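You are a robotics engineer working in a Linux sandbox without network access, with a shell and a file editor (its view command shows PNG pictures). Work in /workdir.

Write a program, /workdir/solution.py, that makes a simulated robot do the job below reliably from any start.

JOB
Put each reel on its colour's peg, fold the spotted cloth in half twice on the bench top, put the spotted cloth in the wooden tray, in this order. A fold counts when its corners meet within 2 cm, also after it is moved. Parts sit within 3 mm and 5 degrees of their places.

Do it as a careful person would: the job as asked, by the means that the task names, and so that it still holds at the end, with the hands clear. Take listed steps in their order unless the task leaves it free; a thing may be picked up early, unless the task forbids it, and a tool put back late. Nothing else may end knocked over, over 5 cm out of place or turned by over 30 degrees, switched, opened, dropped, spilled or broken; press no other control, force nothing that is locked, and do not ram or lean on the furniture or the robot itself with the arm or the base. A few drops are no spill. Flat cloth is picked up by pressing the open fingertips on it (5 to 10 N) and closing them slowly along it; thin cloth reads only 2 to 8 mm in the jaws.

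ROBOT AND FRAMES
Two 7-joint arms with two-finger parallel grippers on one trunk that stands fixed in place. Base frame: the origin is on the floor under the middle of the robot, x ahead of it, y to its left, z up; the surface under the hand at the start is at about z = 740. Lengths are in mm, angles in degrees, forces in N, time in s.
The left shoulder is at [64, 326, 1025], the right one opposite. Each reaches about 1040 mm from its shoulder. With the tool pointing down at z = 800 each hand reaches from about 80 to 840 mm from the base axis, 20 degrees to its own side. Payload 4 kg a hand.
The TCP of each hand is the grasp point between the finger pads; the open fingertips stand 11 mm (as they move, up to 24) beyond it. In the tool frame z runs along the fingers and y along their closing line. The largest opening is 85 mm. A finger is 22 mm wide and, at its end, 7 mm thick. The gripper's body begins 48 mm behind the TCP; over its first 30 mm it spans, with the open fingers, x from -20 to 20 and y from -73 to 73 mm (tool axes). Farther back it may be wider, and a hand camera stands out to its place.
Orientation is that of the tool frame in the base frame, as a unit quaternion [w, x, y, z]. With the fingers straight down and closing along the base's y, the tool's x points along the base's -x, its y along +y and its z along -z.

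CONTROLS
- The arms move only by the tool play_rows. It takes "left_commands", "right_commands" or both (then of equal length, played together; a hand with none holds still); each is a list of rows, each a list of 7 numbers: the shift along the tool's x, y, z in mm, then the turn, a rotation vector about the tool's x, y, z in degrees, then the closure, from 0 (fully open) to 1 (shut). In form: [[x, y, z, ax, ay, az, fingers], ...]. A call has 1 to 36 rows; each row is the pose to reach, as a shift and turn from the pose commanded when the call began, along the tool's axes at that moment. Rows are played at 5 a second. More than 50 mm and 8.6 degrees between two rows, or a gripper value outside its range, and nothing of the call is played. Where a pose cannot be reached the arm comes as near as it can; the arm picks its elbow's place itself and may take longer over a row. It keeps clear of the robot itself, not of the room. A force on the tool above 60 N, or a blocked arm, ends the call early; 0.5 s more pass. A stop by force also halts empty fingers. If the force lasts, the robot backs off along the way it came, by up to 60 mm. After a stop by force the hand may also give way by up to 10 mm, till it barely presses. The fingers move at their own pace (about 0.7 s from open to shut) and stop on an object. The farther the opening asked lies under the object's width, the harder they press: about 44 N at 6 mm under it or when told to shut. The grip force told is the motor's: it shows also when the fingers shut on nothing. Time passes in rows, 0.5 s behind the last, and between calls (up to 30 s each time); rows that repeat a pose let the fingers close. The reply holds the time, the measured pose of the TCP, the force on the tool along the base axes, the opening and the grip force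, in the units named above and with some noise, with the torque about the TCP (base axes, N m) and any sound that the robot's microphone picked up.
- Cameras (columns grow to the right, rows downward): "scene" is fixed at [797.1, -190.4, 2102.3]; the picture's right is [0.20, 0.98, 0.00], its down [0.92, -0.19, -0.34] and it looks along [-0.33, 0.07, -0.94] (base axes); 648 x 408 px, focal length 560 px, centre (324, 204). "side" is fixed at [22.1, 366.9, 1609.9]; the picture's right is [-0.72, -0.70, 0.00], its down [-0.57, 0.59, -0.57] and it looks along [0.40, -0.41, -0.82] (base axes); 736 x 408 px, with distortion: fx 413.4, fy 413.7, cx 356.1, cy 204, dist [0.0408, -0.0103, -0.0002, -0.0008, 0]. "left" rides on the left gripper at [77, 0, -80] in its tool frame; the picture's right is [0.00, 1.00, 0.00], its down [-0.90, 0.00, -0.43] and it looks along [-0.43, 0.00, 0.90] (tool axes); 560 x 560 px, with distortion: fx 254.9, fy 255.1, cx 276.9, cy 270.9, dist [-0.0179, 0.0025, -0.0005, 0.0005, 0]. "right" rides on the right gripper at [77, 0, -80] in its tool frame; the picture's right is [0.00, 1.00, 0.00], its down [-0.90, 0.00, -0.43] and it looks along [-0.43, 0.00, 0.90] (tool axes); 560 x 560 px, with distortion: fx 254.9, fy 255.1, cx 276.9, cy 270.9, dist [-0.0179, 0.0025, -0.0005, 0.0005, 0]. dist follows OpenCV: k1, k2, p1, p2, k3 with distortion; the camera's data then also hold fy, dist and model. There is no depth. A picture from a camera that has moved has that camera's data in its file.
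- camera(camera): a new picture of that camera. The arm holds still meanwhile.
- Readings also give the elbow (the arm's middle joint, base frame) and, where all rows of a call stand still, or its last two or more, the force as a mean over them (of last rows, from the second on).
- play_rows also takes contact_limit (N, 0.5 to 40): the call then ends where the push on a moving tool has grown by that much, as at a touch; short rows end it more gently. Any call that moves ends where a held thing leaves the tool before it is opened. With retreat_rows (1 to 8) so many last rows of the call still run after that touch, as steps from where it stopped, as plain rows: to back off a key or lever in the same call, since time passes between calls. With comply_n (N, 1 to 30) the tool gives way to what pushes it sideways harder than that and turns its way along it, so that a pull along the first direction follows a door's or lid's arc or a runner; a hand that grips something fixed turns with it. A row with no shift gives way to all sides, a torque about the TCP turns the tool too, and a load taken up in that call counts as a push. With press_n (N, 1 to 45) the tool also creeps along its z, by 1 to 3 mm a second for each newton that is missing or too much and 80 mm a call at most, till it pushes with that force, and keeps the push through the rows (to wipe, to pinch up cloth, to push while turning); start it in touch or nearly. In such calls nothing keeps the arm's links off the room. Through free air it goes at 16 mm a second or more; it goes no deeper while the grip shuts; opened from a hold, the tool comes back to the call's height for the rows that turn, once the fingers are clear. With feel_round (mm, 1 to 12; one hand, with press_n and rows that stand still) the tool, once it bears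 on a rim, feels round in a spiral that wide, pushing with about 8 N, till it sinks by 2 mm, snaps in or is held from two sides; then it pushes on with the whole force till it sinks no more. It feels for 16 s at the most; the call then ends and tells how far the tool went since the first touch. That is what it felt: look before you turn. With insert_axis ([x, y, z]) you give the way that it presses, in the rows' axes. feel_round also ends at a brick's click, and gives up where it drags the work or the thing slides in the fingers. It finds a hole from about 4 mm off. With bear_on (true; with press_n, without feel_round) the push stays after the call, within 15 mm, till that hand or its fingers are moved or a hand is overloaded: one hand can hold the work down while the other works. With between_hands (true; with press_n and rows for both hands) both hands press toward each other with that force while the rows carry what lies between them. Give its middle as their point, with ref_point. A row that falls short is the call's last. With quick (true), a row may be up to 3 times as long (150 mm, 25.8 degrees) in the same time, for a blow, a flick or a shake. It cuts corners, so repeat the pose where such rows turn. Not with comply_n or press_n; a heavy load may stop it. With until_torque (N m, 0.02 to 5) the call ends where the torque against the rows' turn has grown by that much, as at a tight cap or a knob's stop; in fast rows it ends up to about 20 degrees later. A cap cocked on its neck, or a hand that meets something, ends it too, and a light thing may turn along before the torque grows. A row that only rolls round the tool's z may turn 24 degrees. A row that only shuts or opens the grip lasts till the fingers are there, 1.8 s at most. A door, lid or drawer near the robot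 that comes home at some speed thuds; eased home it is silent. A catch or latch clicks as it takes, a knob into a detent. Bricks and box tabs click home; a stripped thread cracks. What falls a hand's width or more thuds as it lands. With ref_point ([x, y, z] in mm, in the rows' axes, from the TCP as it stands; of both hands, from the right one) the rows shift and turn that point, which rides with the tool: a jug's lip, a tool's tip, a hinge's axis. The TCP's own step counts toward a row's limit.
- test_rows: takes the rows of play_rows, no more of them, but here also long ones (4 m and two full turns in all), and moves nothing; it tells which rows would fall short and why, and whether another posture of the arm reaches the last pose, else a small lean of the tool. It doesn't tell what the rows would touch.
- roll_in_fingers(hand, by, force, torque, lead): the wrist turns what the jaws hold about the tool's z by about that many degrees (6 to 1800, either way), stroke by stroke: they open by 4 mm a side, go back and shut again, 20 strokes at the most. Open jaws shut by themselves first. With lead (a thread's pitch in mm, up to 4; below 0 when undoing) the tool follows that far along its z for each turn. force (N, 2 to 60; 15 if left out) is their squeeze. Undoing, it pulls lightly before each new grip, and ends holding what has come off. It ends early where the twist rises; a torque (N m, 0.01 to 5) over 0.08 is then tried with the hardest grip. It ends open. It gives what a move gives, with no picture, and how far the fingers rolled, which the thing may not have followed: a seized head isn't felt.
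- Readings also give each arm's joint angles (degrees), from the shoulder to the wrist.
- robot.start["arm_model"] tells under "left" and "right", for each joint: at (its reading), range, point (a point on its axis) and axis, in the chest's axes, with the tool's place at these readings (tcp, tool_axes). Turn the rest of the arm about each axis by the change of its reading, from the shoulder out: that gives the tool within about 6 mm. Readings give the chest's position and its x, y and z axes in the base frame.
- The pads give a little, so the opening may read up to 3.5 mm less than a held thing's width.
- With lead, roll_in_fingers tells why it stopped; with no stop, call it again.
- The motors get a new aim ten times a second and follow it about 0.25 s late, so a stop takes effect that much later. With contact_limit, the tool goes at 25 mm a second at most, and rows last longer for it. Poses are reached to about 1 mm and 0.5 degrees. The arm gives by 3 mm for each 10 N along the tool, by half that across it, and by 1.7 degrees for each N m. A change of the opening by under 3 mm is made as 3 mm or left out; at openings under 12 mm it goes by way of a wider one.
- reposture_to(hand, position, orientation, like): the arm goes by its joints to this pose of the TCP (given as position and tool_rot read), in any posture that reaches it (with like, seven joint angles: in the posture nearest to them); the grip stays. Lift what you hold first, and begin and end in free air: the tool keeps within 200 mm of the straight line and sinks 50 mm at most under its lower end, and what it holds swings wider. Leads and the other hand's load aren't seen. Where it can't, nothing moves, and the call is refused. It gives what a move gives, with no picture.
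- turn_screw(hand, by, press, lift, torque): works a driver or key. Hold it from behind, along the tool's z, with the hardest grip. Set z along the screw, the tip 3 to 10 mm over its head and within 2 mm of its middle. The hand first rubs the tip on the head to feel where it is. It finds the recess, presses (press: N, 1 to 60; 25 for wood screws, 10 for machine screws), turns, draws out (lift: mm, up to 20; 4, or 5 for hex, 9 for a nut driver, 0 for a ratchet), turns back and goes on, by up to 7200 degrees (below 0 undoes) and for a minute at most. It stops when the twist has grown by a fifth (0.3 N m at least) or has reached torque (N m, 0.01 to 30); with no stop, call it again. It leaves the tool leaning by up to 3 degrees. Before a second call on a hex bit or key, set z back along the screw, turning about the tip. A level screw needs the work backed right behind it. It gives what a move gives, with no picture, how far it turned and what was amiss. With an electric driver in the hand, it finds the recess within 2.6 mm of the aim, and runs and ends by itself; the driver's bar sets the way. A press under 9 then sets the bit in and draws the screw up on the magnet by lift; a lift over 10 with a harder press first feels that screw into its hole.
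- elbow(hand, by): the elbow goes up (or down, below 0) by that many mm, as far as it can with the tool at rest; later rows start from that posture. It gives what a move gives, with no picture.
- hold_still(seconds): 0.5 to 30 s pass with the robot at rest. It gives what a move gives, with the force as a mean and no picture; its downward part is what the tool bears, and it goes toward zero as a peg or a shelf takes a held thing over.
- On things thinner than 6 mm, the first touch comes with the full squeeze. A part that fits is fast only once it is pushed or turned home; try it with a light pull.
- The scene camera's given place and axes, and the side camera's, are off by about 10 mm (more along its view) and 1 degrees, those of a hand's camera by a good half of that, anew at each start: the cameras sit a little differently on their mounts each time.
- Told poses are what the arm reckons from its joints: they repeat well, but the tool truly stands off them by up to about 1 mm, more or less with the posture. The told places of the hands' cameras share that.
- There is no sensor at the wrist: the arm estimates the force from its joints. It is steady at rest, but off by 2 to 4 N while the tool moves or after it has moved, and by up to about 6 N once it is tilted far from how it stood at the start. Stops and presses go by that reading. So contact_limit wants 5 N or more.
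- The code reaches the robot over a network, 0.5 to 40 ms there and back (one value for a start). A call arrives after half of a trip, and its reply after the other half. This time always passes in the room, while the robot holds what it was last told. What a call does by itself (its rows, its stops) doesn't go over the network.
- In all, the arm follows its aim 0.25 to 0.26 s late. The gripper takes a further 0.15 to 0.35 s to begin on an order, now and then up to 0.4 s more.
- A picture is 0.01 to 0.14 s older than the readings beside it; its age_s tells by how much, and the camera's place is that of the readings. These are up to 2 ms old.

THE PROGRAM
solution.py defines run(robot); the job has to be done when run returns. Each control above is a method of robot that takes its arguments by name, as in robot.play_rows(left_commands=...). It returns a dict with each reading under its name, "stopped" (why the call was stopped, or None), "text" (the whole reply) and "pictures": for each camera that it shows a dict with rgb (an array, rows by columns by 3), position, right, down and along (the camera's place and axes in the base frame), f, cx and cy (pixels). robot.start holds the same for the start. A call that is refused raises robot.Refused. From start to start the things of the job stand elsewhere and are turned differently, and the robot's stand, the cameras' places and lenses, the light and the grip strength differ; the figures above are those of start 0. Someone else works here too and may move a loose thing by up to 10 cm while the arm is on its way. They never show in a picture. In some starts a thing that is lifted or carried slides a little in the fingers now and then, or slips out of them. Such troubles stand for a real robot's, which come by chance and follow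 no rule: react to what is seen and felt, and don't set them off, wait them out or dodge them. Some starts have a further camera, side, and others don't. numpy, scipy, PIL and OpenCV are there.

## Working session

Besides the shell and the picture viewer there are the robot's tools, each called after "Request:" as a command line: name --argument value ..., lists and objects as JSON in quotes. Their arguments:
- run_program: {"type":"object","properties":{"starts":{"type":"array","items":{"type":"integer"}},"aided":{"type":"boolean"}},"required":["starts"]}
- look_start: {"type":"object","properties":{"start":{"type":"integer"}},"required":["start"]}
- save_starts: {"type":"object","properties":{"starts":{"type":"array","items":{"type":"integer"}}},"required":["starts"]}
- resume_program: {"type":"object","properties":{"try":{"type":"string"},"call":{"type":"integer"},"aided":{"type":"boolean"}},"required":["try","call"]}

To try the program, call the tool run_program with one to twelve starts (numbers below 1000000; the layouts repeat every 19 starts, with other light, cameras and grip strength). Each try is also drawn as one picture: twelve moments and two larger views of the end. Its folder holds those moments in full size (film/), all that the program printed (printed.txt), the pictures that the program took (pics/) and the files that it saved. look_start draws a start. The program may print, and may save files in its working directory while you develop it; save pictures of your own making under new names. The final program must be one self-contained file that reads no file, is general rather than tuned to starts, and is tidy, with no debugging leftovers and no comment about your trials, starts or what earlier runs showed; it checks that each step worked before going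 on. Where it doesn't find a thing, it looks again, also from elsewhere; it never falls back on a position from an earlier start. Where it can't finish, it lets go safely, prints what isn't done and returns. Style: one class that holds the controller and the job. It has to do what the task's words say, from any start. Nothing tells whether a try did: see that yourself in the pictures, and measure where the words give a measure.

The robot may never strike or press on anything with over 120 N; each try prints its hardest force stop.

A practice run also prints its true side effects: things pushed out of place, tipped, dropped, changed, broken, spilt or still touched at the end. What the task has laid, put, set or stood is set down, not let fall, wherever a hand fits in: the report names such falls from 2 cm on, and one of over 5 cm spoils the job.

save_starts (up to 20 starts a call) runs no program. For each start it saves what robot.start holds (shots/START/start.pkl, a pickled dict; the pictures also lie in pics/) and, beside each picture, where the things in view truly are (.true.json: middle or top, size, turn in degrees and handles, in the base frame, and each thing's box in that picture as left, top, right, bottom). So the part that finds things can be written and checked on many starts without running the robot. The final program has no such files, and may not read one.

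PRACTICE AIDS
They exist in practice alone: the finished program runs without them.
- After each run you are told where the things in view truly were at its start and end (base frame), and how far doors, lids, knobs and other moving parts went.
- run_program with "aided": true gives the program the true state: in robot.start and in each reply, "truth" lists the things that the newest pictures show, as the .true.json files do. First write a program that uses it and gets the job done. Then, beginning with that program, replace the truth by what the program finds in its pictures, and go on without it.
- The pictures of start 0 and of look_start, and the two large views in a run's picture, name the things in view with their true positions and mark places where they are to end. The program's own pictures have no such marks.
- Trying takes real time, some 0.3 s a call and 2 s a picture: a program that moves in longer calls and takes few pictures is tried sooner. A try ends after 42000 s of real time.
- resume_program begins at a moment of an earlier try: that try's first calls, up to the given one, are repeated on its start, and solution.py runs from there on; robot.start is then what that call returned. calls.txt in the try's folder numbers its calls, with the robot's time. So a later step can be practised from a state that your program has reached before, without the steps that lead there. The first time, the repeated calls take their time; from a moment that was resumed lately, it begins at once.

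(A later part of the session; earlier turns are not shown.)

```bash
cd /workdir; cat src/g_cloth.py
```

```text
    # ------------------------------------------------------------------ handling the cloth

    def views_over(self, point, height=330, yaws=(-20, -110)):
        if abs(self.here("right")[3] - yaws[0]) > abs(self.here("right")[3] - yaws[-1]):
            yaws = yaws[::-1]
        self.rise("right")
        return [self.look_from("right", self.viewpoint("right", point, height, yaw)) for yaw in yaws]

    def board_edge(self):
        """The y of the reel board's edge on the cloth's side."""
        return self.stand.place[1] - 45

    def locate_tray(self):
        for offset in ((0, -600), (100, -500), (-60, -720), (250, -650)):
            middle = self.stand.place + [*offset, 0]
            self.tray = self.find_tray(self.views_over(middle, 400), middle)
            if self.tray:
                return
        raise self.Trouble("the tray is nowhere to be seen")

    def top_layer(self, views, z, half=330):
        """The spots in view, and the flat cloth laid so that its own spots cover them."""
        seen = max((self.find_spots(view, self.cloth_middle, half, z) for view in views), key=len)
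        match = match_spots(self.cloth.spots, seen)
        if not match:
            raise self.Trouble("the cloth's spots are not recognised")
        return seen[match[3]], Cloth(*(carried(points, *match[:2]) for points in self.cloth))

    def leaning(self, hand, point, yaw):
        """The pose with the shut fingertips at a point, leaning toward the shoulder as far as the reach asks.

        It leans sideways first, since that keeps a crease in the jaws level.
        """
        side = np.sign((point - self.shoulder[hand]) @ heading(yaw + 90))
        poses = [tip_pose(point, yaw, max(lean - 28, 0), side * min(lean, 28), 0) for lean in range(60)]
        return next((p for p in poses if np.linalg.norm(self.stretch(hand, p)) < 700), poses[-1])

    def room_ahead(self, hand, target):
        """How far a pose has to move ahead so that the wrist just keeps clear of the shoulder."""
        x, y, z = self.stretch(hand, target)
        return np.sqrt(max(264.0 ** 2 - y * y - z * z, 0)) - x

    def touch_down(self, grips):
        self.go({hand: moved(grip, Z * 4) for hand, grip in grips.items()}, step=6)
        self.play({hand: self.here(hand) for hand in grips}, least=6, press_n=7)

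    def pinch(self, spots, grips, z, drift=(0, 0, 0)):
        """Pinch the cloth up at poses that go with these spots; the hands drift by so much while they shut."""
        self.go({hand: [pose(at_height(grip, CARRY_Z + 15), *grip[3:6]), moved(grip, Z * 60, FULL_OPENING)]
                 for hand, grip in grips.items()}, settle=2)
        grips = dict(grips)
        for hand, grip in grips.items():
            match = match_spots(spots, self.find_spots(self.snap(hand), grip, 150, z), least=6)
            place = carried(grip[:3], *match[:2]) if match else np.inf
            self.note("close", hand, place - grip[:3], match)
            if np.linalg.norm(place - grip[:3]) > 15:
                raise self.Trouble("the cloth is not where it was")
            grips[hand] = pose(place, *grip[3:])
        self.go({hand: moved(grip, Z * 22) for hand, grip in grips.items()}, settle=1)
        self.touch_down(grips)
        self.play({hand: moved(self.here(hand), drift, 0) for hand in grips}, least=5, press_n=7)
        for _ in range(3):
            self.go({hand: moved(self.here(hand), Z * 2, 0) for hand in grips}, settle=3)
            if min(self.state[hand + "_grip_force"] for hand in grips) > 9:
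                break
        self.check_hold(grips)

    def check_hold(self, hands):
        self.note("hold", [self.width(hand) for hand in hands])
        if min(map(self.width, hands)) < 0.35:
            raise self.Trouble("the cloth is not in the fingers")

    def let_go(self, hand, opening, shift):
        """Open a little and draw the fingers off the crease."""
        self.go({hand: moved(self.aim[hand], opening=opening)}, settle=1)
        self.go({hand: moved(self.aim[hand], shift)}, step=11)
        self.go({hand: self.within_reach(hand, moved(self.aim[hand], Z * 80))})

    # ------------------------------------------------------------------ the first fold

    def carry_ridge(self, way, half, **options):
        """Carry the cloth's middle line, held at both ends, through (middle, yaw) pairs."""
        self.go({hand: [self.leaning(hand, point - SIDE[hand] * half * heading(yaw), yaw) for point, yaw in way]
                 for hand in HANDS}, **options)
        self.check_hold(HANDS)

    def fold_once(self):
        """Lift the cloth by the ends of its middle line and lay it down, the crease on the left.

        The left hand keeps hold of the crease's near end, whose place on the bench is given.
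        """
        _, cloth = self.top_layer(self.views_over(self.cloth_middle), CLOTH_Z)
        middle, ahead = best_crease(cloth.corners[[0, 3]], cloth.corners[[1, 2]])
        middle = at_height(middle - RIDGE_BIAS * across(ahead), BENCH_Z)
        ends = [edge_point(cloth.outline, middle, way) - RIDGE_INSET * way for way in (-ahead, ahead)]
        grips = {hand: tip_pose(end, bearing(ahead), opening=RIDGE_OPENING) for hand, end in zip(HANDS, ends)}
        self.pinch(cloth.spots, grips, CLOTH_Z)
        near, far = (at_height(self.here(hand), BENCH_Z) for hand in HANDS)
        middle, half, yaw = (near + far) / 2, np.linalg.norm(far - near) / 2, bearing(far - near)
        length, top = FIRST_LAY[0][-1], FIRST_LAY[1][0]
        end = np.array([max(self.stand.place[0] - 15, 490), self.board_edge() - 40, BENCH_Z])
        start = end - length * Y
        self.carry_ridge([(middle + Z * z, yaw) for z in (40, top)], half, step=18)
        self.carry_ridge([(middle + (start - middle) * t + Z * (top + 12 * min(1, 3 * t)), yaw * (1 - t))
                          for t in np.linspace(0.2, 1, 5)], half, step=25, settle=3)
        self.carry_ridge([(start + Y * d + Z * np.interp(d, *FIRST_LAY), 0) for d in np.linspace(0, length, 22)],
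                         half, step=30)
        self.note("laid")
        out = max(self.room_ahead("right", self.clamp_pose(end - half * X + point)) for point in CLAMP_WAY)
        out = max(out, 490 + half - end[0])
        self.carry_ridge([(end + X * d + Z * 9, 0) for d in np.linspace(0, out, 5)], half, step=20)
        self.let_go("right", 16, Z * 32 + Y * 15)
        self.note("fold1")
        return end + X * (out - half)

    # ------------------------------------------------------------------ the second fold

    def clamp_pose(self, point, opening=CLAMP_OPENING):
        """The right hand's pose with the tip of its lower finger at a point."""
        return tip_pose(point + attitude(*CLAMP_ATTITUDE)[:, 1] * opening / 2, *CLAMP_ATTITUDE, opening)

    def clamp_hem(self, held):
        """Raise the near hem by the held end of the crease, run a finger under it to the corners, and clamp both."""
        self.go({"left": [tip_pose(held + t * np.array([0, -5, TENT_HEIGHT]), 0, 0, -45 * t, 0) for t in (0.3, 0.6, 1)]},
                step=15, settle=3)
        self.check_hold(["left"])
        self.note("tent", held)
        way = [self.clamp_pose(held + point) for point in CLAMP_WAY]
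        self.go({"right": [pose(held + [40, -250, 130], -100, -20, 20), way[0], way[1]]}, settle=2)
        self.note("snap")
        self.go({"right": way[2]}, step=11, settle=1)
        self.note("snap")
        self.go({"right": way[3]}, step=11, settle=1)
        self.go({"right": self.clamp_pose(held + CLAMP_WAY[-1] + [2, -2, 3], 0)}, least=6, settle=4)
        self.note("clamped")
        self.check_hold(HANDS)

    def hem_poses(self, point, slope, opening=0):
        """Both hands' poses that hold the hem along y, the clamp's tips at a point, the cloth sloping down ahead."""
        crease = point + HEM_SPAN * Y - HEM_BACK * attitude(0, 90 - slope)[:, 2]
        pitch, roll, skew = (np.interp(point[2] - BENCH_Z, (14, 70, 125), angles) for angles in HEM_ANGLES)
        return {"left": tip_pose(crease, 0, pitch, roll, opening), "right": tip_pose(point, -90, skew, 90 - slope, opening)}

    def carry_hem(self, origin, way, **options):
        poses = [self.hem_poses(origin + X * ahead + Z * height, slope) for ahead, height, slope in way]
        self.go({hand: [pair[hand] for pair in poses] for hand in HANDS}, **options)
        self.check_hold(HANDS)

    def fold_again(self, held):
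        """Hang the strip from its near hem, lay its lower half down, and bring the hem back onto the other one."""
        self.clamp_hem(held)
        self.carry_hem(held + CLAMP_WAY[-1] * (X + Y), ((0, 110, 45), (30, 210, 60), (30, 290, 70)), step=20)
        start = np.array([max(self.stand.place[0] - 110, 400), self.board_edge() - 230, BENCH_Z])
        start += X * max(0, self.room_ahead("right", self.hem_poses(start + [80, 0, 50], 52)["right"]))
        self.carry_hem(start, [(0, 292, 70)], step=25, settle=4)
        self.note("hang", start)
        self.carry_hem(start, SECOND_DRAG, step=25, settle=2)
        self.cloth_middle = start + [130, 50, 0]
        _, lower = self.top_layer([self.snap("right")], LAYER_Z[1], 100)
        self.note("drag", start, lower)
        goal = at_height(lower.corners[3] + LOWER_MIDDLE, BENCH_Z) - CLAMPED_CORNER
        self.carry_hem(goal, SECOND_LAY[:2], step=18)
        self.carry_hem(goal, SECOND_LAY[2:], step=10, settle=2)
        self.cloth_middle = goal + [70, 45, 0]
        self.note("down", goal)
        slope, opening, back, up = RELEASE
        self.go(self.hem_poses(goal + Z * 14, slope))
        self.go(self.hem_poses(goal + Z * 16, slope, opening), settle=1)
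        self.go({"left": moved(self.aim["left"], -45 * attitude(*self.aim["left"][3:6])[:, 2]),
                 "right": moved(self.aim["right"], [-back, 0, up])}, step=10)
        self.go({hand: moved(self.aim[hand], [10, SIDE[hand] * 30, 100]) for hand in HANDS})
        self.park("left")
        self.note("fold2")

    # ------------------------------------------------------------------ into the tray

    def crease_of(self, outline, origin, way):
        """The line that touches the folded cloth's edge from outside, in about a direction from its middle.

        Gives a point on it and its outward normal.
        """
        points = outline[unit(outline - origin) @ way > 0.3] - origin
        if len(points) < 60:
            raise self.Trouble("the cloth's crease is not to be seen")
        normals = np.array([heading(bearing(way) + angle) for angle in np.arange(-12, 12, 0.2)])
        depths = np.percentile(points @ normals.T, 95, axis=0)
        return origin + normals[depths.argmin()] * depths.min(), normals[depths.argmin()]

    def lay_in_tray(self):
        """Take the packet by its last crease and trail it, crease first, over the rim into the tray."""
        self.locate_tray()
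        z = LAYER_Z[2]
        views = self.views_over(self.cloth_middle, 240)
        spots, top = self.top_layer(views, z, 200)
        outline = np.concatenate([self.outline(view, spots, z) for view in views])
        nose, ahead = self.crease_of(outline, at_height(spots.mean(0), z), unit(top.corners[2] - top.corners[1]))
        sides = [edge_point(outline, nose - 40 * ahead, way * across(ahead)) for way in (1, -1)]
        nose = at_height(nose + across(ahead) * ((np.mean(sides, axis=0) - nose) @ across(ahead)), BENCH_Z)
        opening = NOSE_INSIDE + NOSE_OUTSIDE
        grip = tip_pose(nose + ahead * (NOSE_OUTSIDE - opening / 2), bearing(ahead) - 90, opening=opening)
        self.note("packet", top)
        self.pinch(spots, {"right": grip}, z, -ahead * opening / 2)
        self.note("nose")
        inward = self.tray.turn.apply(-Y)
        goal = at_height(self.tray.place, BENCH_Z) + (75 - NOSE_INSIDE) * inward
        way = trailing_way(at_height(self.here("right"), BENCH_Z), ahead, goal, inward)
        heights = [np.interp(np.linalg.norm(point - goal), (0, 95, 235, 280), (12, 55, 55, 30)) for point, _ in way]
        poses = [tip_pose(point + Z * height, yaw - 90, opening=0) for (point, yaw), height in zip(way, heights)]
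        for part in np.array_split(poses, 3):
            self.go({"right": part}, step=16, turn=6)
            self.check_hold(["right"])
            self.note("trail")
        self.let_go("right", 24, Z * 35 + 12 * inward)
        self.cloth_middle = self.tray.place
```

```bash
cd /workdir; cat src/b_motion.py
```

```text
class Job:
    """Controller and job."""

    class Trouble(Exception):
        """A step could not be done."""

    def __init__(self, robot):
        self.robot = robot
        self.state = robot.start
        chest = np.array(robot.start["chest position"])
        axes = np.array(robot.start["chest axes"])
        self.shoulder = {h: chest + np.array(robot.start["arm_model"][h]["point"][1]) @ axes for h in HANDS}
        self.aim = {h: pose(self.state[h + "_position"]) for h in HANDS}
        self.mount = {h: np.zeros(6) for h in HANDS}

    # ------------------------------------------------------------------ moving

    def measured(self, hand):
        w, x, y, z = self.state[hand + "_tool_rot"]
        return np.array(self.state[hand + "_position"]), Rotation.from_quat([x, y, z, w]).as_matrix()

    def here(self, hand):
        """The measured pose, with the yaw on the same turn as the last aim and the opening last asked."""
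        point, axes = self.measured(hand)
        yaw, pitch, roll = Rotation.from_matrix(axes @ attitude()).as_euler("ZYX", degrees=True)
        last = self.aim[hand]
        return pose(point, last[3] + wrap(yaw - last[3]), -pitch, roll, last[6])

    def width(self, hand):
        return self.state[hand + "_width"]

    def shortfall(self, hand):
        """How far, in mm or degrees, the hand is from its last aim."""
        return np.abs(self.here(hand) - self.aim[hand]).max()

    def rows(self, hand, poses):
        point, axes = self.measured(hand)
        return [[*map(float, (p[:3] - point) @ axes),
                 *map(float, Rotation.from_matrix(axes.T @ attitude(*p[3:6])).as_rotvec(degrees=True)),
                 float(np.clip(1 - p[6] / FULL_OPENING, 0, 1))] for p in poses]

    def sample(self, paths, step, turn, least):
        """Cut the hands' waypoints into rows that keep in step with each other."""
        knots = np.stack([[self.here(h), *np.atleast_2d(path)] for h, path in paths.items()], axis=1)
        rows = []
        for a, b in zip(knots, knots[1:]):
            count = max(np.linalg.norm((b - a)[:, :3], axis=1).max() / step,
                        np.linalg.norm((b - a)[:, 3:6], axis=1).max() / turn, least)
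            rows.extend(np.linspace(a, b, int(np.ceil(count)) + 1)[1:])
        return np.array(rows)

    def play(self, paths, step=40.0, turn=7.0, least=1, settle=0, **options):
        """Follow waypoints. Gives the reason of an early end, or None."""
        rows = self.sample(paths, step, turn, least)
        rows = np.concatenate([rows, rows[-1:].repeat(settle, axis=0)])
        while len(rows):
            turned = np.abs(rows[:, :, 3] - [self.here(h)[3] for h in paths]).max(axis=1)
            count = min(36, np.argmax(turned > 160) or len(rows))
            batch, rows = rows[:count], rows[count:]
            commands = {h + "_commands": self.rows(h, batch[:, i]) for i, h in enumerate(paths)}
            self.state = self.robot.play_rows(**commands, **options)
            for i, hand in enumerate(paths):
                self.aim[hand] = batch[-1, i]
            if self.state["stopped"]:
                return self.state["stopped"]
            if "out of reach" in self.state["text"] and max(map(self.shortfall, paths)) > 4:
                return "out of reach"
        return None

    def go(self, paths, **options):
        """Follow waypoints through free space; raise if the hands don't get there."""
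        stop = self.play(paths, **options)
        for _ in range(2):
            if stop and "left the tool" in stop:
                stop = self.play({h: np.atleast_2d(p)[-1] for h, p in paths.items()}, **options)
        if stop:
            raise self.Trouble(f"a move ended early ({stop})")

    def can_reach(self, paths):
        rows = self.sample(paths, 150.0, 45.0, 1)
        if len(rows) > 36:
            rows = rows[np.linspace(0, len(rows) - 1, 36).round().astype(int)]
        reply = self.robot.test_rows(**{h + "_commands": self.rows(h, rows[:, i]) for i, h in enumerate(paths)})
        return "fall short" not in reply["text"]

    def stretch(self, hand, target):
        """The vector from the shoulder to the wrist at a pose."""
        return target[:3] - attitude(*target[3:6])[:, 2] * WRIST_BEHIND_TCP - self.shoulder[hand]

    def within_reach(self, hand, target):
        """The pose, shifted level so that the arm is neither stretched nor cramped."""
        arm = self.stretch(hand, target)
        level = np.linalg.norm(arm[:2])
        limit = np.sqrt(max(690.0 ** 2 - arm[2] ** 2, 0))
        return moved(target, np.append(arm[:2], 0) * (np.clip(level, 290, limit) / level - 1))

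    def reposture(self, hand, target):
        x, y, z, w = map(float, Rotation.from_matrix(attitude(*target[3:6])).as_quat())
        self.state = self.robot.reposture_to(hand=hand, position=[float(v) for v in target[:3]],
                                             orientation=[w, x, y, z], like=EASY_POSTURE)
        self.aim[hand] = moved(target, opening=self.aim[hand][6])

    def viewpoint(self, hand, point, height, yaw=0.0, pitch=-7.0):
        """A reachable pose from which the camera, at about that height, has a point of the bench well in view."""
        camera = at_height(point, BENCH_Z + height) - heading(yaw) * height * np.tan(np.radians(pitch + 7))
        return self.within_reach(hand, pose(camera - attitude(yaw, pitch) @ CAMERA_IN_TOOL, yaw, pitch))
```

```bash
cd /workdir; cat src/a_tools.py src/c_sight.py src/e_survey.py
```

```text
def flat(vector):
    return np.array([vector[0], vector[1], 0.0])


def at_height(point, z):
    return np.array([point[0], point[1], z])


def across(vector):
    """The level direction a quarter turn to the left of a vector."""
    return heading(bearing(vector) + 90)


def mirrored(points, origin, direction):
    normal = across(direction)
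    return points - 2 * np.outer((points - origin) @ normal, normal)


def meeting_point(origins, directions):
    """The point nearest to some lines, and its distance from each."""
    normals = np.eye(3) - directions[:, :, None] * directions[:, None, :]
    point = np.linalg.lstsq(normals.sum(0), np.einsum("nij,nj->i", normals, origins), rcond=None)[0]
    return point, np.linalg.norm(np.einsum("nij,nj->ni", normals, point - origins), axis=1)


def fitted_line(points):
    middle = points.mean(0)
    return middle, np.linalg.svd(points - middle, full_matrices=False)[2][0]


def blurred(image, sigma):
    return cv2.GaussianBlur(image.astype(np.float32), (0, 0), sigma)


def blueness(rgb):
    """Blue over red: the light's strength drops out, and pale cloth stands out from pale wood."""
    light = np.log(blurred(rgb, 1.2).clip(0) + 3)
    return light[..., 2] - light[..., 0]


def local_level(values, mask, sigma):
    """The mean of the masked values around each pixel."""
    small = [cv2.resize(a.astype(np.float32), None, fx=0.125, fy=0.125, interpolation=cv2.INTER_AREA)
             for a in (values * mask, mask)]
    total, weight = (blurred(a, sigma / 8) + 1e-3 * a.mean() for a in small)
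    return cv2.resize(total / np.maximum(weight, 1e-9), values.shape[::-1])


def match_spots(known, seen, least=8):
    """Lay known spots (x, y, signed radius) on seen ones.

    Gives the turn and the shift as complex numbers and the paired indices, or None.
    """
    if min(len(known), len(seen)) < least:
        return None
    a, b = (s[:, 0] + 1j * s[:, 1] for s in (known, seen))
    alike = np.abs(known[:, 2, None] - seen[:, 2]) < 0.8 + 0.15 * np.abs(seen[:, 2])
    guesses = []
    for m, n in combinations(np.argsort(-np.abs(seen[:, 2]))[:9], 2):
        first, second = np.meshgrid(a[alike[:, m]], a[alike[:, n]])
        fits = np.abs(np.abs(second - first) / abs(b[n] - b[m]) - 1) < 0.15
        turns = (b[n] - b[m]) / (second - first)[fits]
        guesses.extend(zip(turns, b[m] - turns * first[fits]))
    if not guesses:
        return None
    turns, shifts = np.array(guesses).T
    places = (b - shifts[:, None]) / turns[:, None]
    gaps, nearest = cKDTree(known[:, :2]).query(np.stack([places.real, places.imag], axis=-1))
    turn, shift = guesses[np.argmax(np.sum(alike[nearest, np.arange(len(b))] * np.exp(-(gaps / 4) ** 2), axis=1))]
    for limit in (6, 5, 4, 4):
        gaps = np.where(alike, np.abs((turn * a + shift)[:, None] - b), np.inf)
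        i = np.flatnonzero(gaps.min(1) < limit)
        j = gaps.argmin(1)[i]
        if len(i) < least:
            return None
        turn = np.vdot(a[i] - a[i].mean(), b[j] - b[j].mean()) / np.sum(np.abs(a[i] - a[i].mean()) ** 2)
        shift = b[j].mean() - turn * a[i].mean()
    turn /= abs(turn)
    return turn, b[j].mean() - turn * a[i].mean(), i, j


def carried(points, turn, shift):
    """Points of the bench's plane, turned and shifted."""
    places = turn * (points[..., 0] + 1j * points[..., 1]) + shift
    return np.stack([places.real, places.imag, points[..., 2]], axis=-1)


def whole_corners(corners):
    """The corners as a parallelogram. One that is hidden or curled up is put where the others say it is."""
    signs = np.array([[1], [-1], [1], [-1]])
    if np.linalg.norm(np.sum(signs * corners, axis=0)) < 6:
        return corners - signs * np.mean(signs * corners, axis=0)
    choices = []
    for k in range(4):
        a, b, c = (corners[(k + n) % 4] for n in (1, 2, 3))
        if abs(unit(a - b) @ unit(c - b)) < 0.08:
            choices.append((np.linalg.norm(np.cross(a - b, c - b)), np.roll([a + c - b, a, b, c], k, axis=0)))
    return max(choices, key=lambda choice: choice[0])[1] if choices else None


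def above(values, limit, width=0.16):
    return np.clip(0.5 + (values - limit) / width, 0, 1)


def colour_maps(rgb, valid):
    """How much each pixel looks like each of the COLOURS, and how dark it is, measured against the wood."""
    light = rgb.sum(2)
    wood = np.median(rgb[valid & (light > np.percentile(light[valid], 60))], axis=0)
    level = np.log((blurred(rgb, 0.7) + 4) / (wood + 4))
    warm, cool, bright = level[..., 0] - level[..., 1], level[..., 2] - level[..., 1], level.max(2)
    coloured = [above(warm, 0.52, 0.25) * above(cool, -0.55),
                above(0.65 * bright - cool, 0.38, 0.25) * above(warm, -0.06) * above(-warm, -0.5),
                above(cool, 0.44, 0.2) * above(warm, -0.55),
                above(-warm, 0.13) * above(-cool, 0.26)]
    black = np.maximum(above(-bright, 1.1, 0.4), above(-bright, 0.5) * above(cool - warm, 0.2, 0.12))
    black *= above(cool, -0.3) * (1 - np.max(coloured, axis=0))
    return np.dstack([*coloured, black, above(-bright, 0.7, 0.8)]).astype(np.float32)


def ring(radius, z, count, normal, area, channel, gain, cost):
    """Samples of a surface: point, normal (None: outward), area, map, and the score gain * map - cost."""
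    around = np.array([heading(a) for a in (np.arange(count) + 0.37 * (z + radius)) * 360 / count])
    normals = around if normal is None else np.tile(normal, (count, 1))
    return np.c_[around * radius + z * Z, normals, np.tile([area / count, channel, gain, cost], (count, 1))]


def reel_shape(colour):
    channel = COLOURS.index(colour)
    band = 2 * np.pi * REEL_RADIUS * 3.4
    parts = [ring(REEL_RADIUS - 0.8, z, 22, None, band, channel, 2, 1) for z in np.linspace(-15.3, 15.3, 10)]
    for end in (-1, 1):
        z = end * REEL_LENGTH / 2
        parts += [ring(1.5, z, 4, end * Z, 150, DARK, 1, 0), ring(2.6, z, 10, end * Z, 350, DARK, 1, 0),
                  ring(5.5, z, 14, end * Z, 500, DARK, -1, 0),
                  ring(13, z, 16, end * Z, 300, channel, -1, 0)]
    return np.concatenate(parts)


def peg_shape(colour):
    """A peg on its coloured disc, from the disc's middle."""
    channel = COLOURS.index(colour)
    parts = [ring(r, 0, 20, Z, area, channel, gain, 0)
             for r, area, gain in ((11, 150, 1), (16.5, 400, 1), (20, 400, -1), (24, 150, -1))]
    for radius, top, gain in ((2.0, PEG_LENGTH - 1, 1), (6.5, PEG_LENGTH + 3, -1)):
        parts += [ring(radius, z, 8, None, 150, channel, gain, 0) for z in np.linspace(top - 18, top, 6)]
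    return np.concatenate(parts)


def stand_shape(colours=COLOURS):
    along = np.eye(10)[0] * PEG_PITCH
    return np.concatenate([peg_shape(colour) + (COLOURS.index(colour) - 2) * along for colour in colours])


def standing_on(axis):
    """The least turn that brings z onto an axis."""
    return Rotation.align_vectors([axis], [Z])[0]


def hand_surface(opening):
    """Points on the outside of the gripper, in the tool's frame."""
    inner, tip = opening / 2, np.interp(opening, *FINGER_REACH)
    boxes = [((-11, 11), (inner + 1, inner + 8), (tip - 20, tip)), ((-11, 11), (inner + 2, inner + 15), (tip - 40, tip - 22)),
             ((-20, 20), (inner + 4, inner + 30), (-48, tip - 42)), ((-20, 20), (0, 73), (-78, -48)),
             ((-60, -35), (0, 38), (-125, -80)), ((65, 100), (0, 38), (-110, -75)), ((-45, 45), (0, 45), (-260, -125))]
    points = np.array([p for box in boxes for p in product(*(np.linspace(*span, 4) for span in box))])
    return np.r_[points, points * [1, -1, 1]]


def best_crease(first, second):
    """The line whose mirror lays some points best on their partners: a point on it and its direction."""
    middle = np.mean([first, second], axis=(0, 1))
    a, b = ((points - middle) @ [1, 1j, 0] for points in (first, second))
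    return middle, heading(np.angle(np.sum(a * b), deg=True) / 2)


def edge_point(outline, origin, direction):
    """Where a line from a point inside the cloth leaves its outline; NaN if that part was not seen."""
    along = (outline - origin) @ direction
    close = (np.abs((outline - origin) @ across(direction)) < 14) & (along > 0)
    return origin + direction * (np.median(along[close]) if close.sum() > 5 else np.nan)


def tray_shape():
    """The tray's rim, dark inside and pale outside, from the middle of its top."""
    parts = []
    for inset, gain in ((30, 1), (12, 1), (3, 2), (-4, -2), (-14, -2)):
        x, y = np.array(TRAY_SIZE) / 2 - inset
        points = [(a * x, b * y, 0) for t in np.linspace(-0.9, 0.9, 8) for a, b in ((t, 1), (t, -1), (1, t), (-1, t))]
        parts.append(np.c_[points, np.tile([*Z, 100, DARK, gain, 0], (len(points), 1))])
    return np.concatenate(parts)


def trailing_way(nose, ahead, goal, inward, length=45.0, step=8.0):
    """Points and yaws along which a thing that trails behind its nose comes to a goal, facing inward, unpushed."""
    way, yaw, entry = [], bearing(ahead), goal - 290 * inward
    middle = nose - length * ahead
    for _ in range(200):
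        beside = (middle - goal) @ across(inward)
        target = entry if abs(beside) > 50 else middle - beside * across(inward) + 45 * inward
        nose = nose + step * heading(yaw + np.clip(1.6 * wrap(bearing(target - middle) - yaw), -70, 70))
        yaw += wrap(bearing(nose - middle) - yaw)
        middle = nose - length * heading(yaw)
        way.append((nose, yaw))
        if (goal - nose) @ inward < step / 2 and abs(beside) < 50:
            break
    return way

    # ------------------------------------------------------------------ cameras

    def snap(self, hand):
        view = dict(self.robot.camera(camera=hand)["pictures"][hand], hand=hand)
        view["valid"] = self.clear_of_fingers(view, *self.measured(hand), self.width(hand))
        return view

    def clear_of_fingers(self, view, tcp, axes, opening):
        hidden = np.zeros(view["rgb"].shape[:2], np.uint8)
        inner, tip = opening / 2 - 7, np.interp(opening, *FINGER_REACH) + 5
        edges = ((inner, tip), (inner + 22, tip), (95, -45), (inner - 2, -25))
        for side in (-1, 1):
            finger = np.array([[x, side * y, z] for x in (-17, 17) for y, z in edges])
            pixels = self.project(view, tcp + finger @ axes.T).round().astype(np.int32)
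            cv2.fillConvexPoly(hidden, cv2.convexHull(pixels), 1)
        hidden[np.flatnonzero(hidden.any(1))[0] + 130:] = 1
        hidden[[0, 1]] = hidden[:, [0, 1, -2, -1]] = 1
        return hidden == 0

    def look_from(self, hand, target):
        self.go({hand: target}, settle=2)
        return self.snap(hand)

    def lens(self, view):
        """The camera's place and axes, with the error of its mount taken out."""
        shift, turn = np.split(self.mount[view["hand"]], 2)
        axes = np.array([view["right"], view["down"], view["along"]])
        return view["position"] + shift @ axes, Rotation.from_rotvec(turn, degrees=True).as_matrix() @ axes

    def project(self, view, points):
        place, axes = self.lens(view)
        seen = (points - place) @ axes.T
        x, y = (np.clip(seen[..., i] / np.maximum(seen[..., 2], 1e-3), -2, 2) for i in range(2))
        k1, k2, p1, p2, _ = view["dist"]
        r2 = x * x + y * y
        bend = 1 + k1 * r2 + k2 * r2 * r2
        return np.stack([view["cx"] + view["f"] * (x * bend + 2 * p1 * x * y + p2 * (r2 + 2 * x * x)),
                         view["cy"] + view["fy"] * (y * bend + 2 * p2 * x * y + p1 * (r2 + 2 * y * y))], axis=-1)

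    def rays(self, view, pixels):
        matrix = np.array([[view["f"], 0, view["cx"]], [0, view["fy"], view["cy"]], [0, 0, 1]])
        ideal = cv2.undistortPoints(np.array(pixels, float).reshape(-1, 1, 2), matrix, np.array(view["dist"]))[:, 0]
        return unit(np.c_[ideal, np.ones(len(ideal))] @ self.lens(view)[1])

    def on_level(self, view, pixels, z):
        place, rays = self.lens(view)[0], self.rays(view, pixels)
        return place + rays * ((z - place[2]) / rays[:, 2:])

    def colours_at(self, view, points):
        """The colours seen at a grid of points, and which of them are in view and clear of the fingers."""
        u, v = np.moveaxis(self.project(view, points).astype(np.float32), -1, 0)
        rgb = cv2.remap(view["rgb"].astype(np.float32), u, v, cv2.INTER_LINEAR, borderMode=cv2.BORDER_REPLICATE)
        return rgb, cv2.remap(view["valid"].astype(np.uint8), u, v, cv2.INTER_NEAREST) > 0

    def plan(self, view, middle, half, z):
        """The view as seen from straight above, a pixel a millimetre: its points, colours and valid pixels."""
        x, y = np.mgrid[-half:half, -half:half]
        points = np.stack([x + middle[0], y + middle[1], np.full(x.shape, z)], axis=-1)
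        return points, *self.colours_at(view, points)

    def calibrate(self, views):
        """Find how the hand cameras sit on their mounts, from the cloth's spots seen from several sides."""
        known = max((v["spots"] for v in views), key=len)
        tracks = []
        for view in views:
            match = match_spots(known, view["spots"], least=25)
            if match:
                places = np.c_[view["spots"][match[3], :2], np.full(len(match[3]), CLOTH_Z)]
                tracks.append((view, match[2], self.project(view, places)))
        if min(sum(view["hand"] == hand for view, _, _ in tracks) for hand in HANDS) < 3:
            return False
        spot = np.concatenate([track[1] for track in tracks])

        def scatter(mounts):
            self.mount = dict(zip(HANDS, np.split(mounts, 2)))
            places = np.concatenate([self.on_level(view, pixels, CLOTH_Z)[:, :2] for view, _, pixels in tracks])
            means = np.stack([np.bincount(spot, c)[spot] for c in places.T], axis=1) / np.bincount(spot)[spot, None]
            return np.r_[(places - means).ravel(), mounts * np.tile([0.05] * 3 + [0.5] * 3, 2)]

        mounts = least_squares(scatter, np.zeros(12)).x
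        mounts = least_squares(scatter, mounts, loss="cauchy", f_scale=0.3).x
        self.dbg = np.median(np.abs(scatter(mounts)))
        return np.median(np.abs(scatter(mounts))) < 0.6

    # ------------------------------------------------------------------ seeing the cloth

    def find_spots(self, view, middle, half, z=CLOTH_Z):
        """The cloth's spots as x, y and radius; the radius of a brown one is negative."""
        points, rgb, valid = self.plan(view, middle, half, z)
        if valid.sum() < 1000:
            return np.zeros((0, 3))
        tint = blueness(rgb)
        light = rgb.sum(2)
        ground = valid & (light > np.percentile(light[valid], 50))
        tint -= np.percentile(tint[ground], 75)
        spots = []
        for sign, limit in ((-1, 0.3), (1, 0.35)):
            labels, _ = ndimage.label((sign * tint > limit) | ~valid)
            for index, box in enumerate(ndimage.find_objects(labels), 1):
                blob = labels[box] == index
                if 30 < blob.sum() < 1100 and valid[box][blob].all():
                    places = points[box][blob][:, :2]
                    short, long = np.sqrt(np.linalg.eigvalsh(np.cov(places.T)))
                    if long < 2.2 * short and 4 * np.pi * short * long < 1.15 * blob.sum():
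                        spots.append([*places.mean(0), sign * np.sqrt(blob.sum() / np.pi)])
        if len(spots) < 4:
            return np.zeros((0, 3))
        spots = np.array(spots)
        tree = cKDTree(spots[:, :2])
        _, groups = connected_components(tree.sparse_distance_matrix(tree, 48.0))
        return spots[groups == np.bincount(groups).argmax()]

    def outline(self, view, spots, z=CLOTH_Z):
        """The points of the cloth's outline around some of its spots, as far as it is in view."""
        points, rgb, valid = self.plan(view, spots[:, :2].mean(0), 320, z)
        tint = blueness(rgb)
        hull = cv2.convexHull((spots[:, 1::-1] - points[0, 0, 1::-1]).round().astype(np.int32))
        core = cv2.fillConvexPoly(np.zeros(tint.shape, np.uint8), hull, 1) > 0
        away = ndimage.distance_transform_edt(~core)
        tint -= np.percentile(tint[core & valid], 65)
        plain = ndimage.binary_erosion(valid & (tint > -0.24) & (tint < 0.16), iterations=4)
        cloth = local_level(tint, plain & (away < 6), 25)
        wood = local_level(tint, plain & (away > 40) & (away < 70), 35)
        mask = (tint > (cloth + np.minimum(wood, cloth - 0.05)) / 2) & (tint < 0.3) & (away < 45) | core
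        mask = ndimage.binary_opening(ndimage.binary_fill_holes(mask | ~valid & (away < 45)), iterations=2)
        contours, _ = cv2.findContours(mask.astype(np.uint8), cv2.RETR_EXTERNAL, cv2.CHAIN_APPROX_NONE)
        columns, rows = max(contours, key=cv2.contourArea)[:, 0].T
        clear = ndimage.binary_erosion(valid & (away < 45), iterations=4)[rows, columns]
        return points[rows[clear], columns[clear]]

    def corner_of(self, outline, near, directions):
        """Where the two edges meet that leave a corner in about these directions; None if they aren't seen."""
        inward = unit(directions.sum(0))
        outline = outline[np.linalg.norm(outline - near, axis=1) < 70]
        if len(outline) < 40:
            return None
        tip = outline[np.argmin(outline @ inward)]
        distance = np.linalg.norm(outline - tip, axis=1)
        side = np.argmax((outline - tip) @ directions.T, axis=1)
        edges = [outline[(distance > 4) & (distance < 28) & (side == k)] for k in range(2)]
        if min(map(len, edges)) < 15:
            return None
        origins, lines = map(np.array, zip(*map(fitted_line, edges)))
        if np.abs(np.sum(lines * directions, axis=1)).min() < 0.85:
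            return None
        return meeting_point(origins, lines)[0] - 0.7 * inward

    def corner_from(self, views, outlines, near, directions):
        """A corner of the cloth in space, where the views' lines of sight to it meet; NaN if they don't."""
        found = [(self.lens(view)[0], self.corner_of(outline, near, directions)) for view, outline in zip(views, outlines)]
        found = np.array([pair for pair in found if pair[1] is not None])
        while len(found) >= 3:
            corner, misses = meeting_point(found[:, 0], unit(found[:, 1] - found[:, 0]))
            if misses.max() < 2.5:
                return corner
            found = np.delete(found, misses.argmax(), axis=0)
        return np.full(3, np.nan)

    def learn_cloth(self, views):
        """The flat cloth's spots, outline and corners (near left, near right, far right, far left); or None."""
        for view in views:
            view["spots"] = self.find_spots(view, self.cloth_middle, 300)
        views = [view for view in views if len(view["spots"]) > 25]
        spots = max((view["spots"] for view in views), key=len)
        outlines = [self.outline(view, view["spots"]) for view in views]
        ahead = heading(wrap(cv2.minAreaRect(spots[:, :2].astype(np.float32))[2], 90))
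        corners = []
        for a, b in ((-1, 1), (-1, -1), (1, -1), (1, 1)):
            sides = np.array([a * ahead, b * across(ahead)])
            near = at_height(spots[np.argmax(spots[:, :2] @ sides.sum(0)[:2])], CLOTH_Z) + 12 * sides.sum(0)
            corners.append(at_height(self.corner_from(views, outlines, near, -sides), CLOTH_Z))
        corners = whole_corners(np.array(corners))
        return None if corners is None else Cloth(spots, np.concatenate(outlines), corners)

    # ------------------------------------------------------------------ getting to know the bench

    def park(self, hand):
        """Take a hand up and out to its own side."""
        side = SIDE[hand]
        start = self.here(hand)
        up = pose(at_height(start, max(start[2], BENCH_Z + 200)), *start[3:6])
        aside = pose([400, self.cloth_middle[1] + side * 420, BENCH_Z + 250], side * 90)
        self.go({hand: [self.within_reach(hand, up), self.within_reach(hand, aside)]})

    def find_cloth(self):
        """Set both arms up over the bench and look for the cloth's middle."""
        for hand in HANDS:
            self.reposture(hand, self.viewpoint(hand, (420, 330 * SIDE[hand]), 420, 60 * SIDE[hand]))
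        for hand, point in (("right", (480, -230)), ("right", (480, -480)), ("left", (480, 100)), ("left", (480, 400))):
            view = self.look_from(hand, self.viewpoint(hand, point, 430, 60 * SIDE[hand]))
            spots = self.find_spots(view, point, 420)
            if len(spots) > 25:
                return at_height((spots.min(0) + spots.max(0)) / 2, CLOTH_Z)
        raise self.Trouble("the spotted cloth is nowhere to be seen")

    def study_cloth(self):
        """Look at the flat cloth from all sides with both hands: this calibrates the cameras and measures it."""
        for attempt in range(3):
            self.cloth_middle = self.find_cloth()
            views = []
            for hand in ("right", "left"):
                for yaw, pitch, height, x, y in CLOTH_VIEWS:
                    point = self.cloth_middle + [x, y * SIDE[hand], 0]
                    target = self.viewpoint(hand, point, height + 15 * attempt, yaw * SIDE[hand], pitch)
                    views.append(self.look_from(hand, target))
                    views[-1]["spots"] = self.find_spots(views[-1], self.cloth_middle, 330)
                if hand == "right":
                    self.park(hand)
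            self.cloth = self.calibrate(views) and self.learn_cloth(views)
            if self.cloth:
                self.cloth_middle = self.cloth.corners.mean(0)
                return
        raise self.Trouble("the cloth could not be measured")
```

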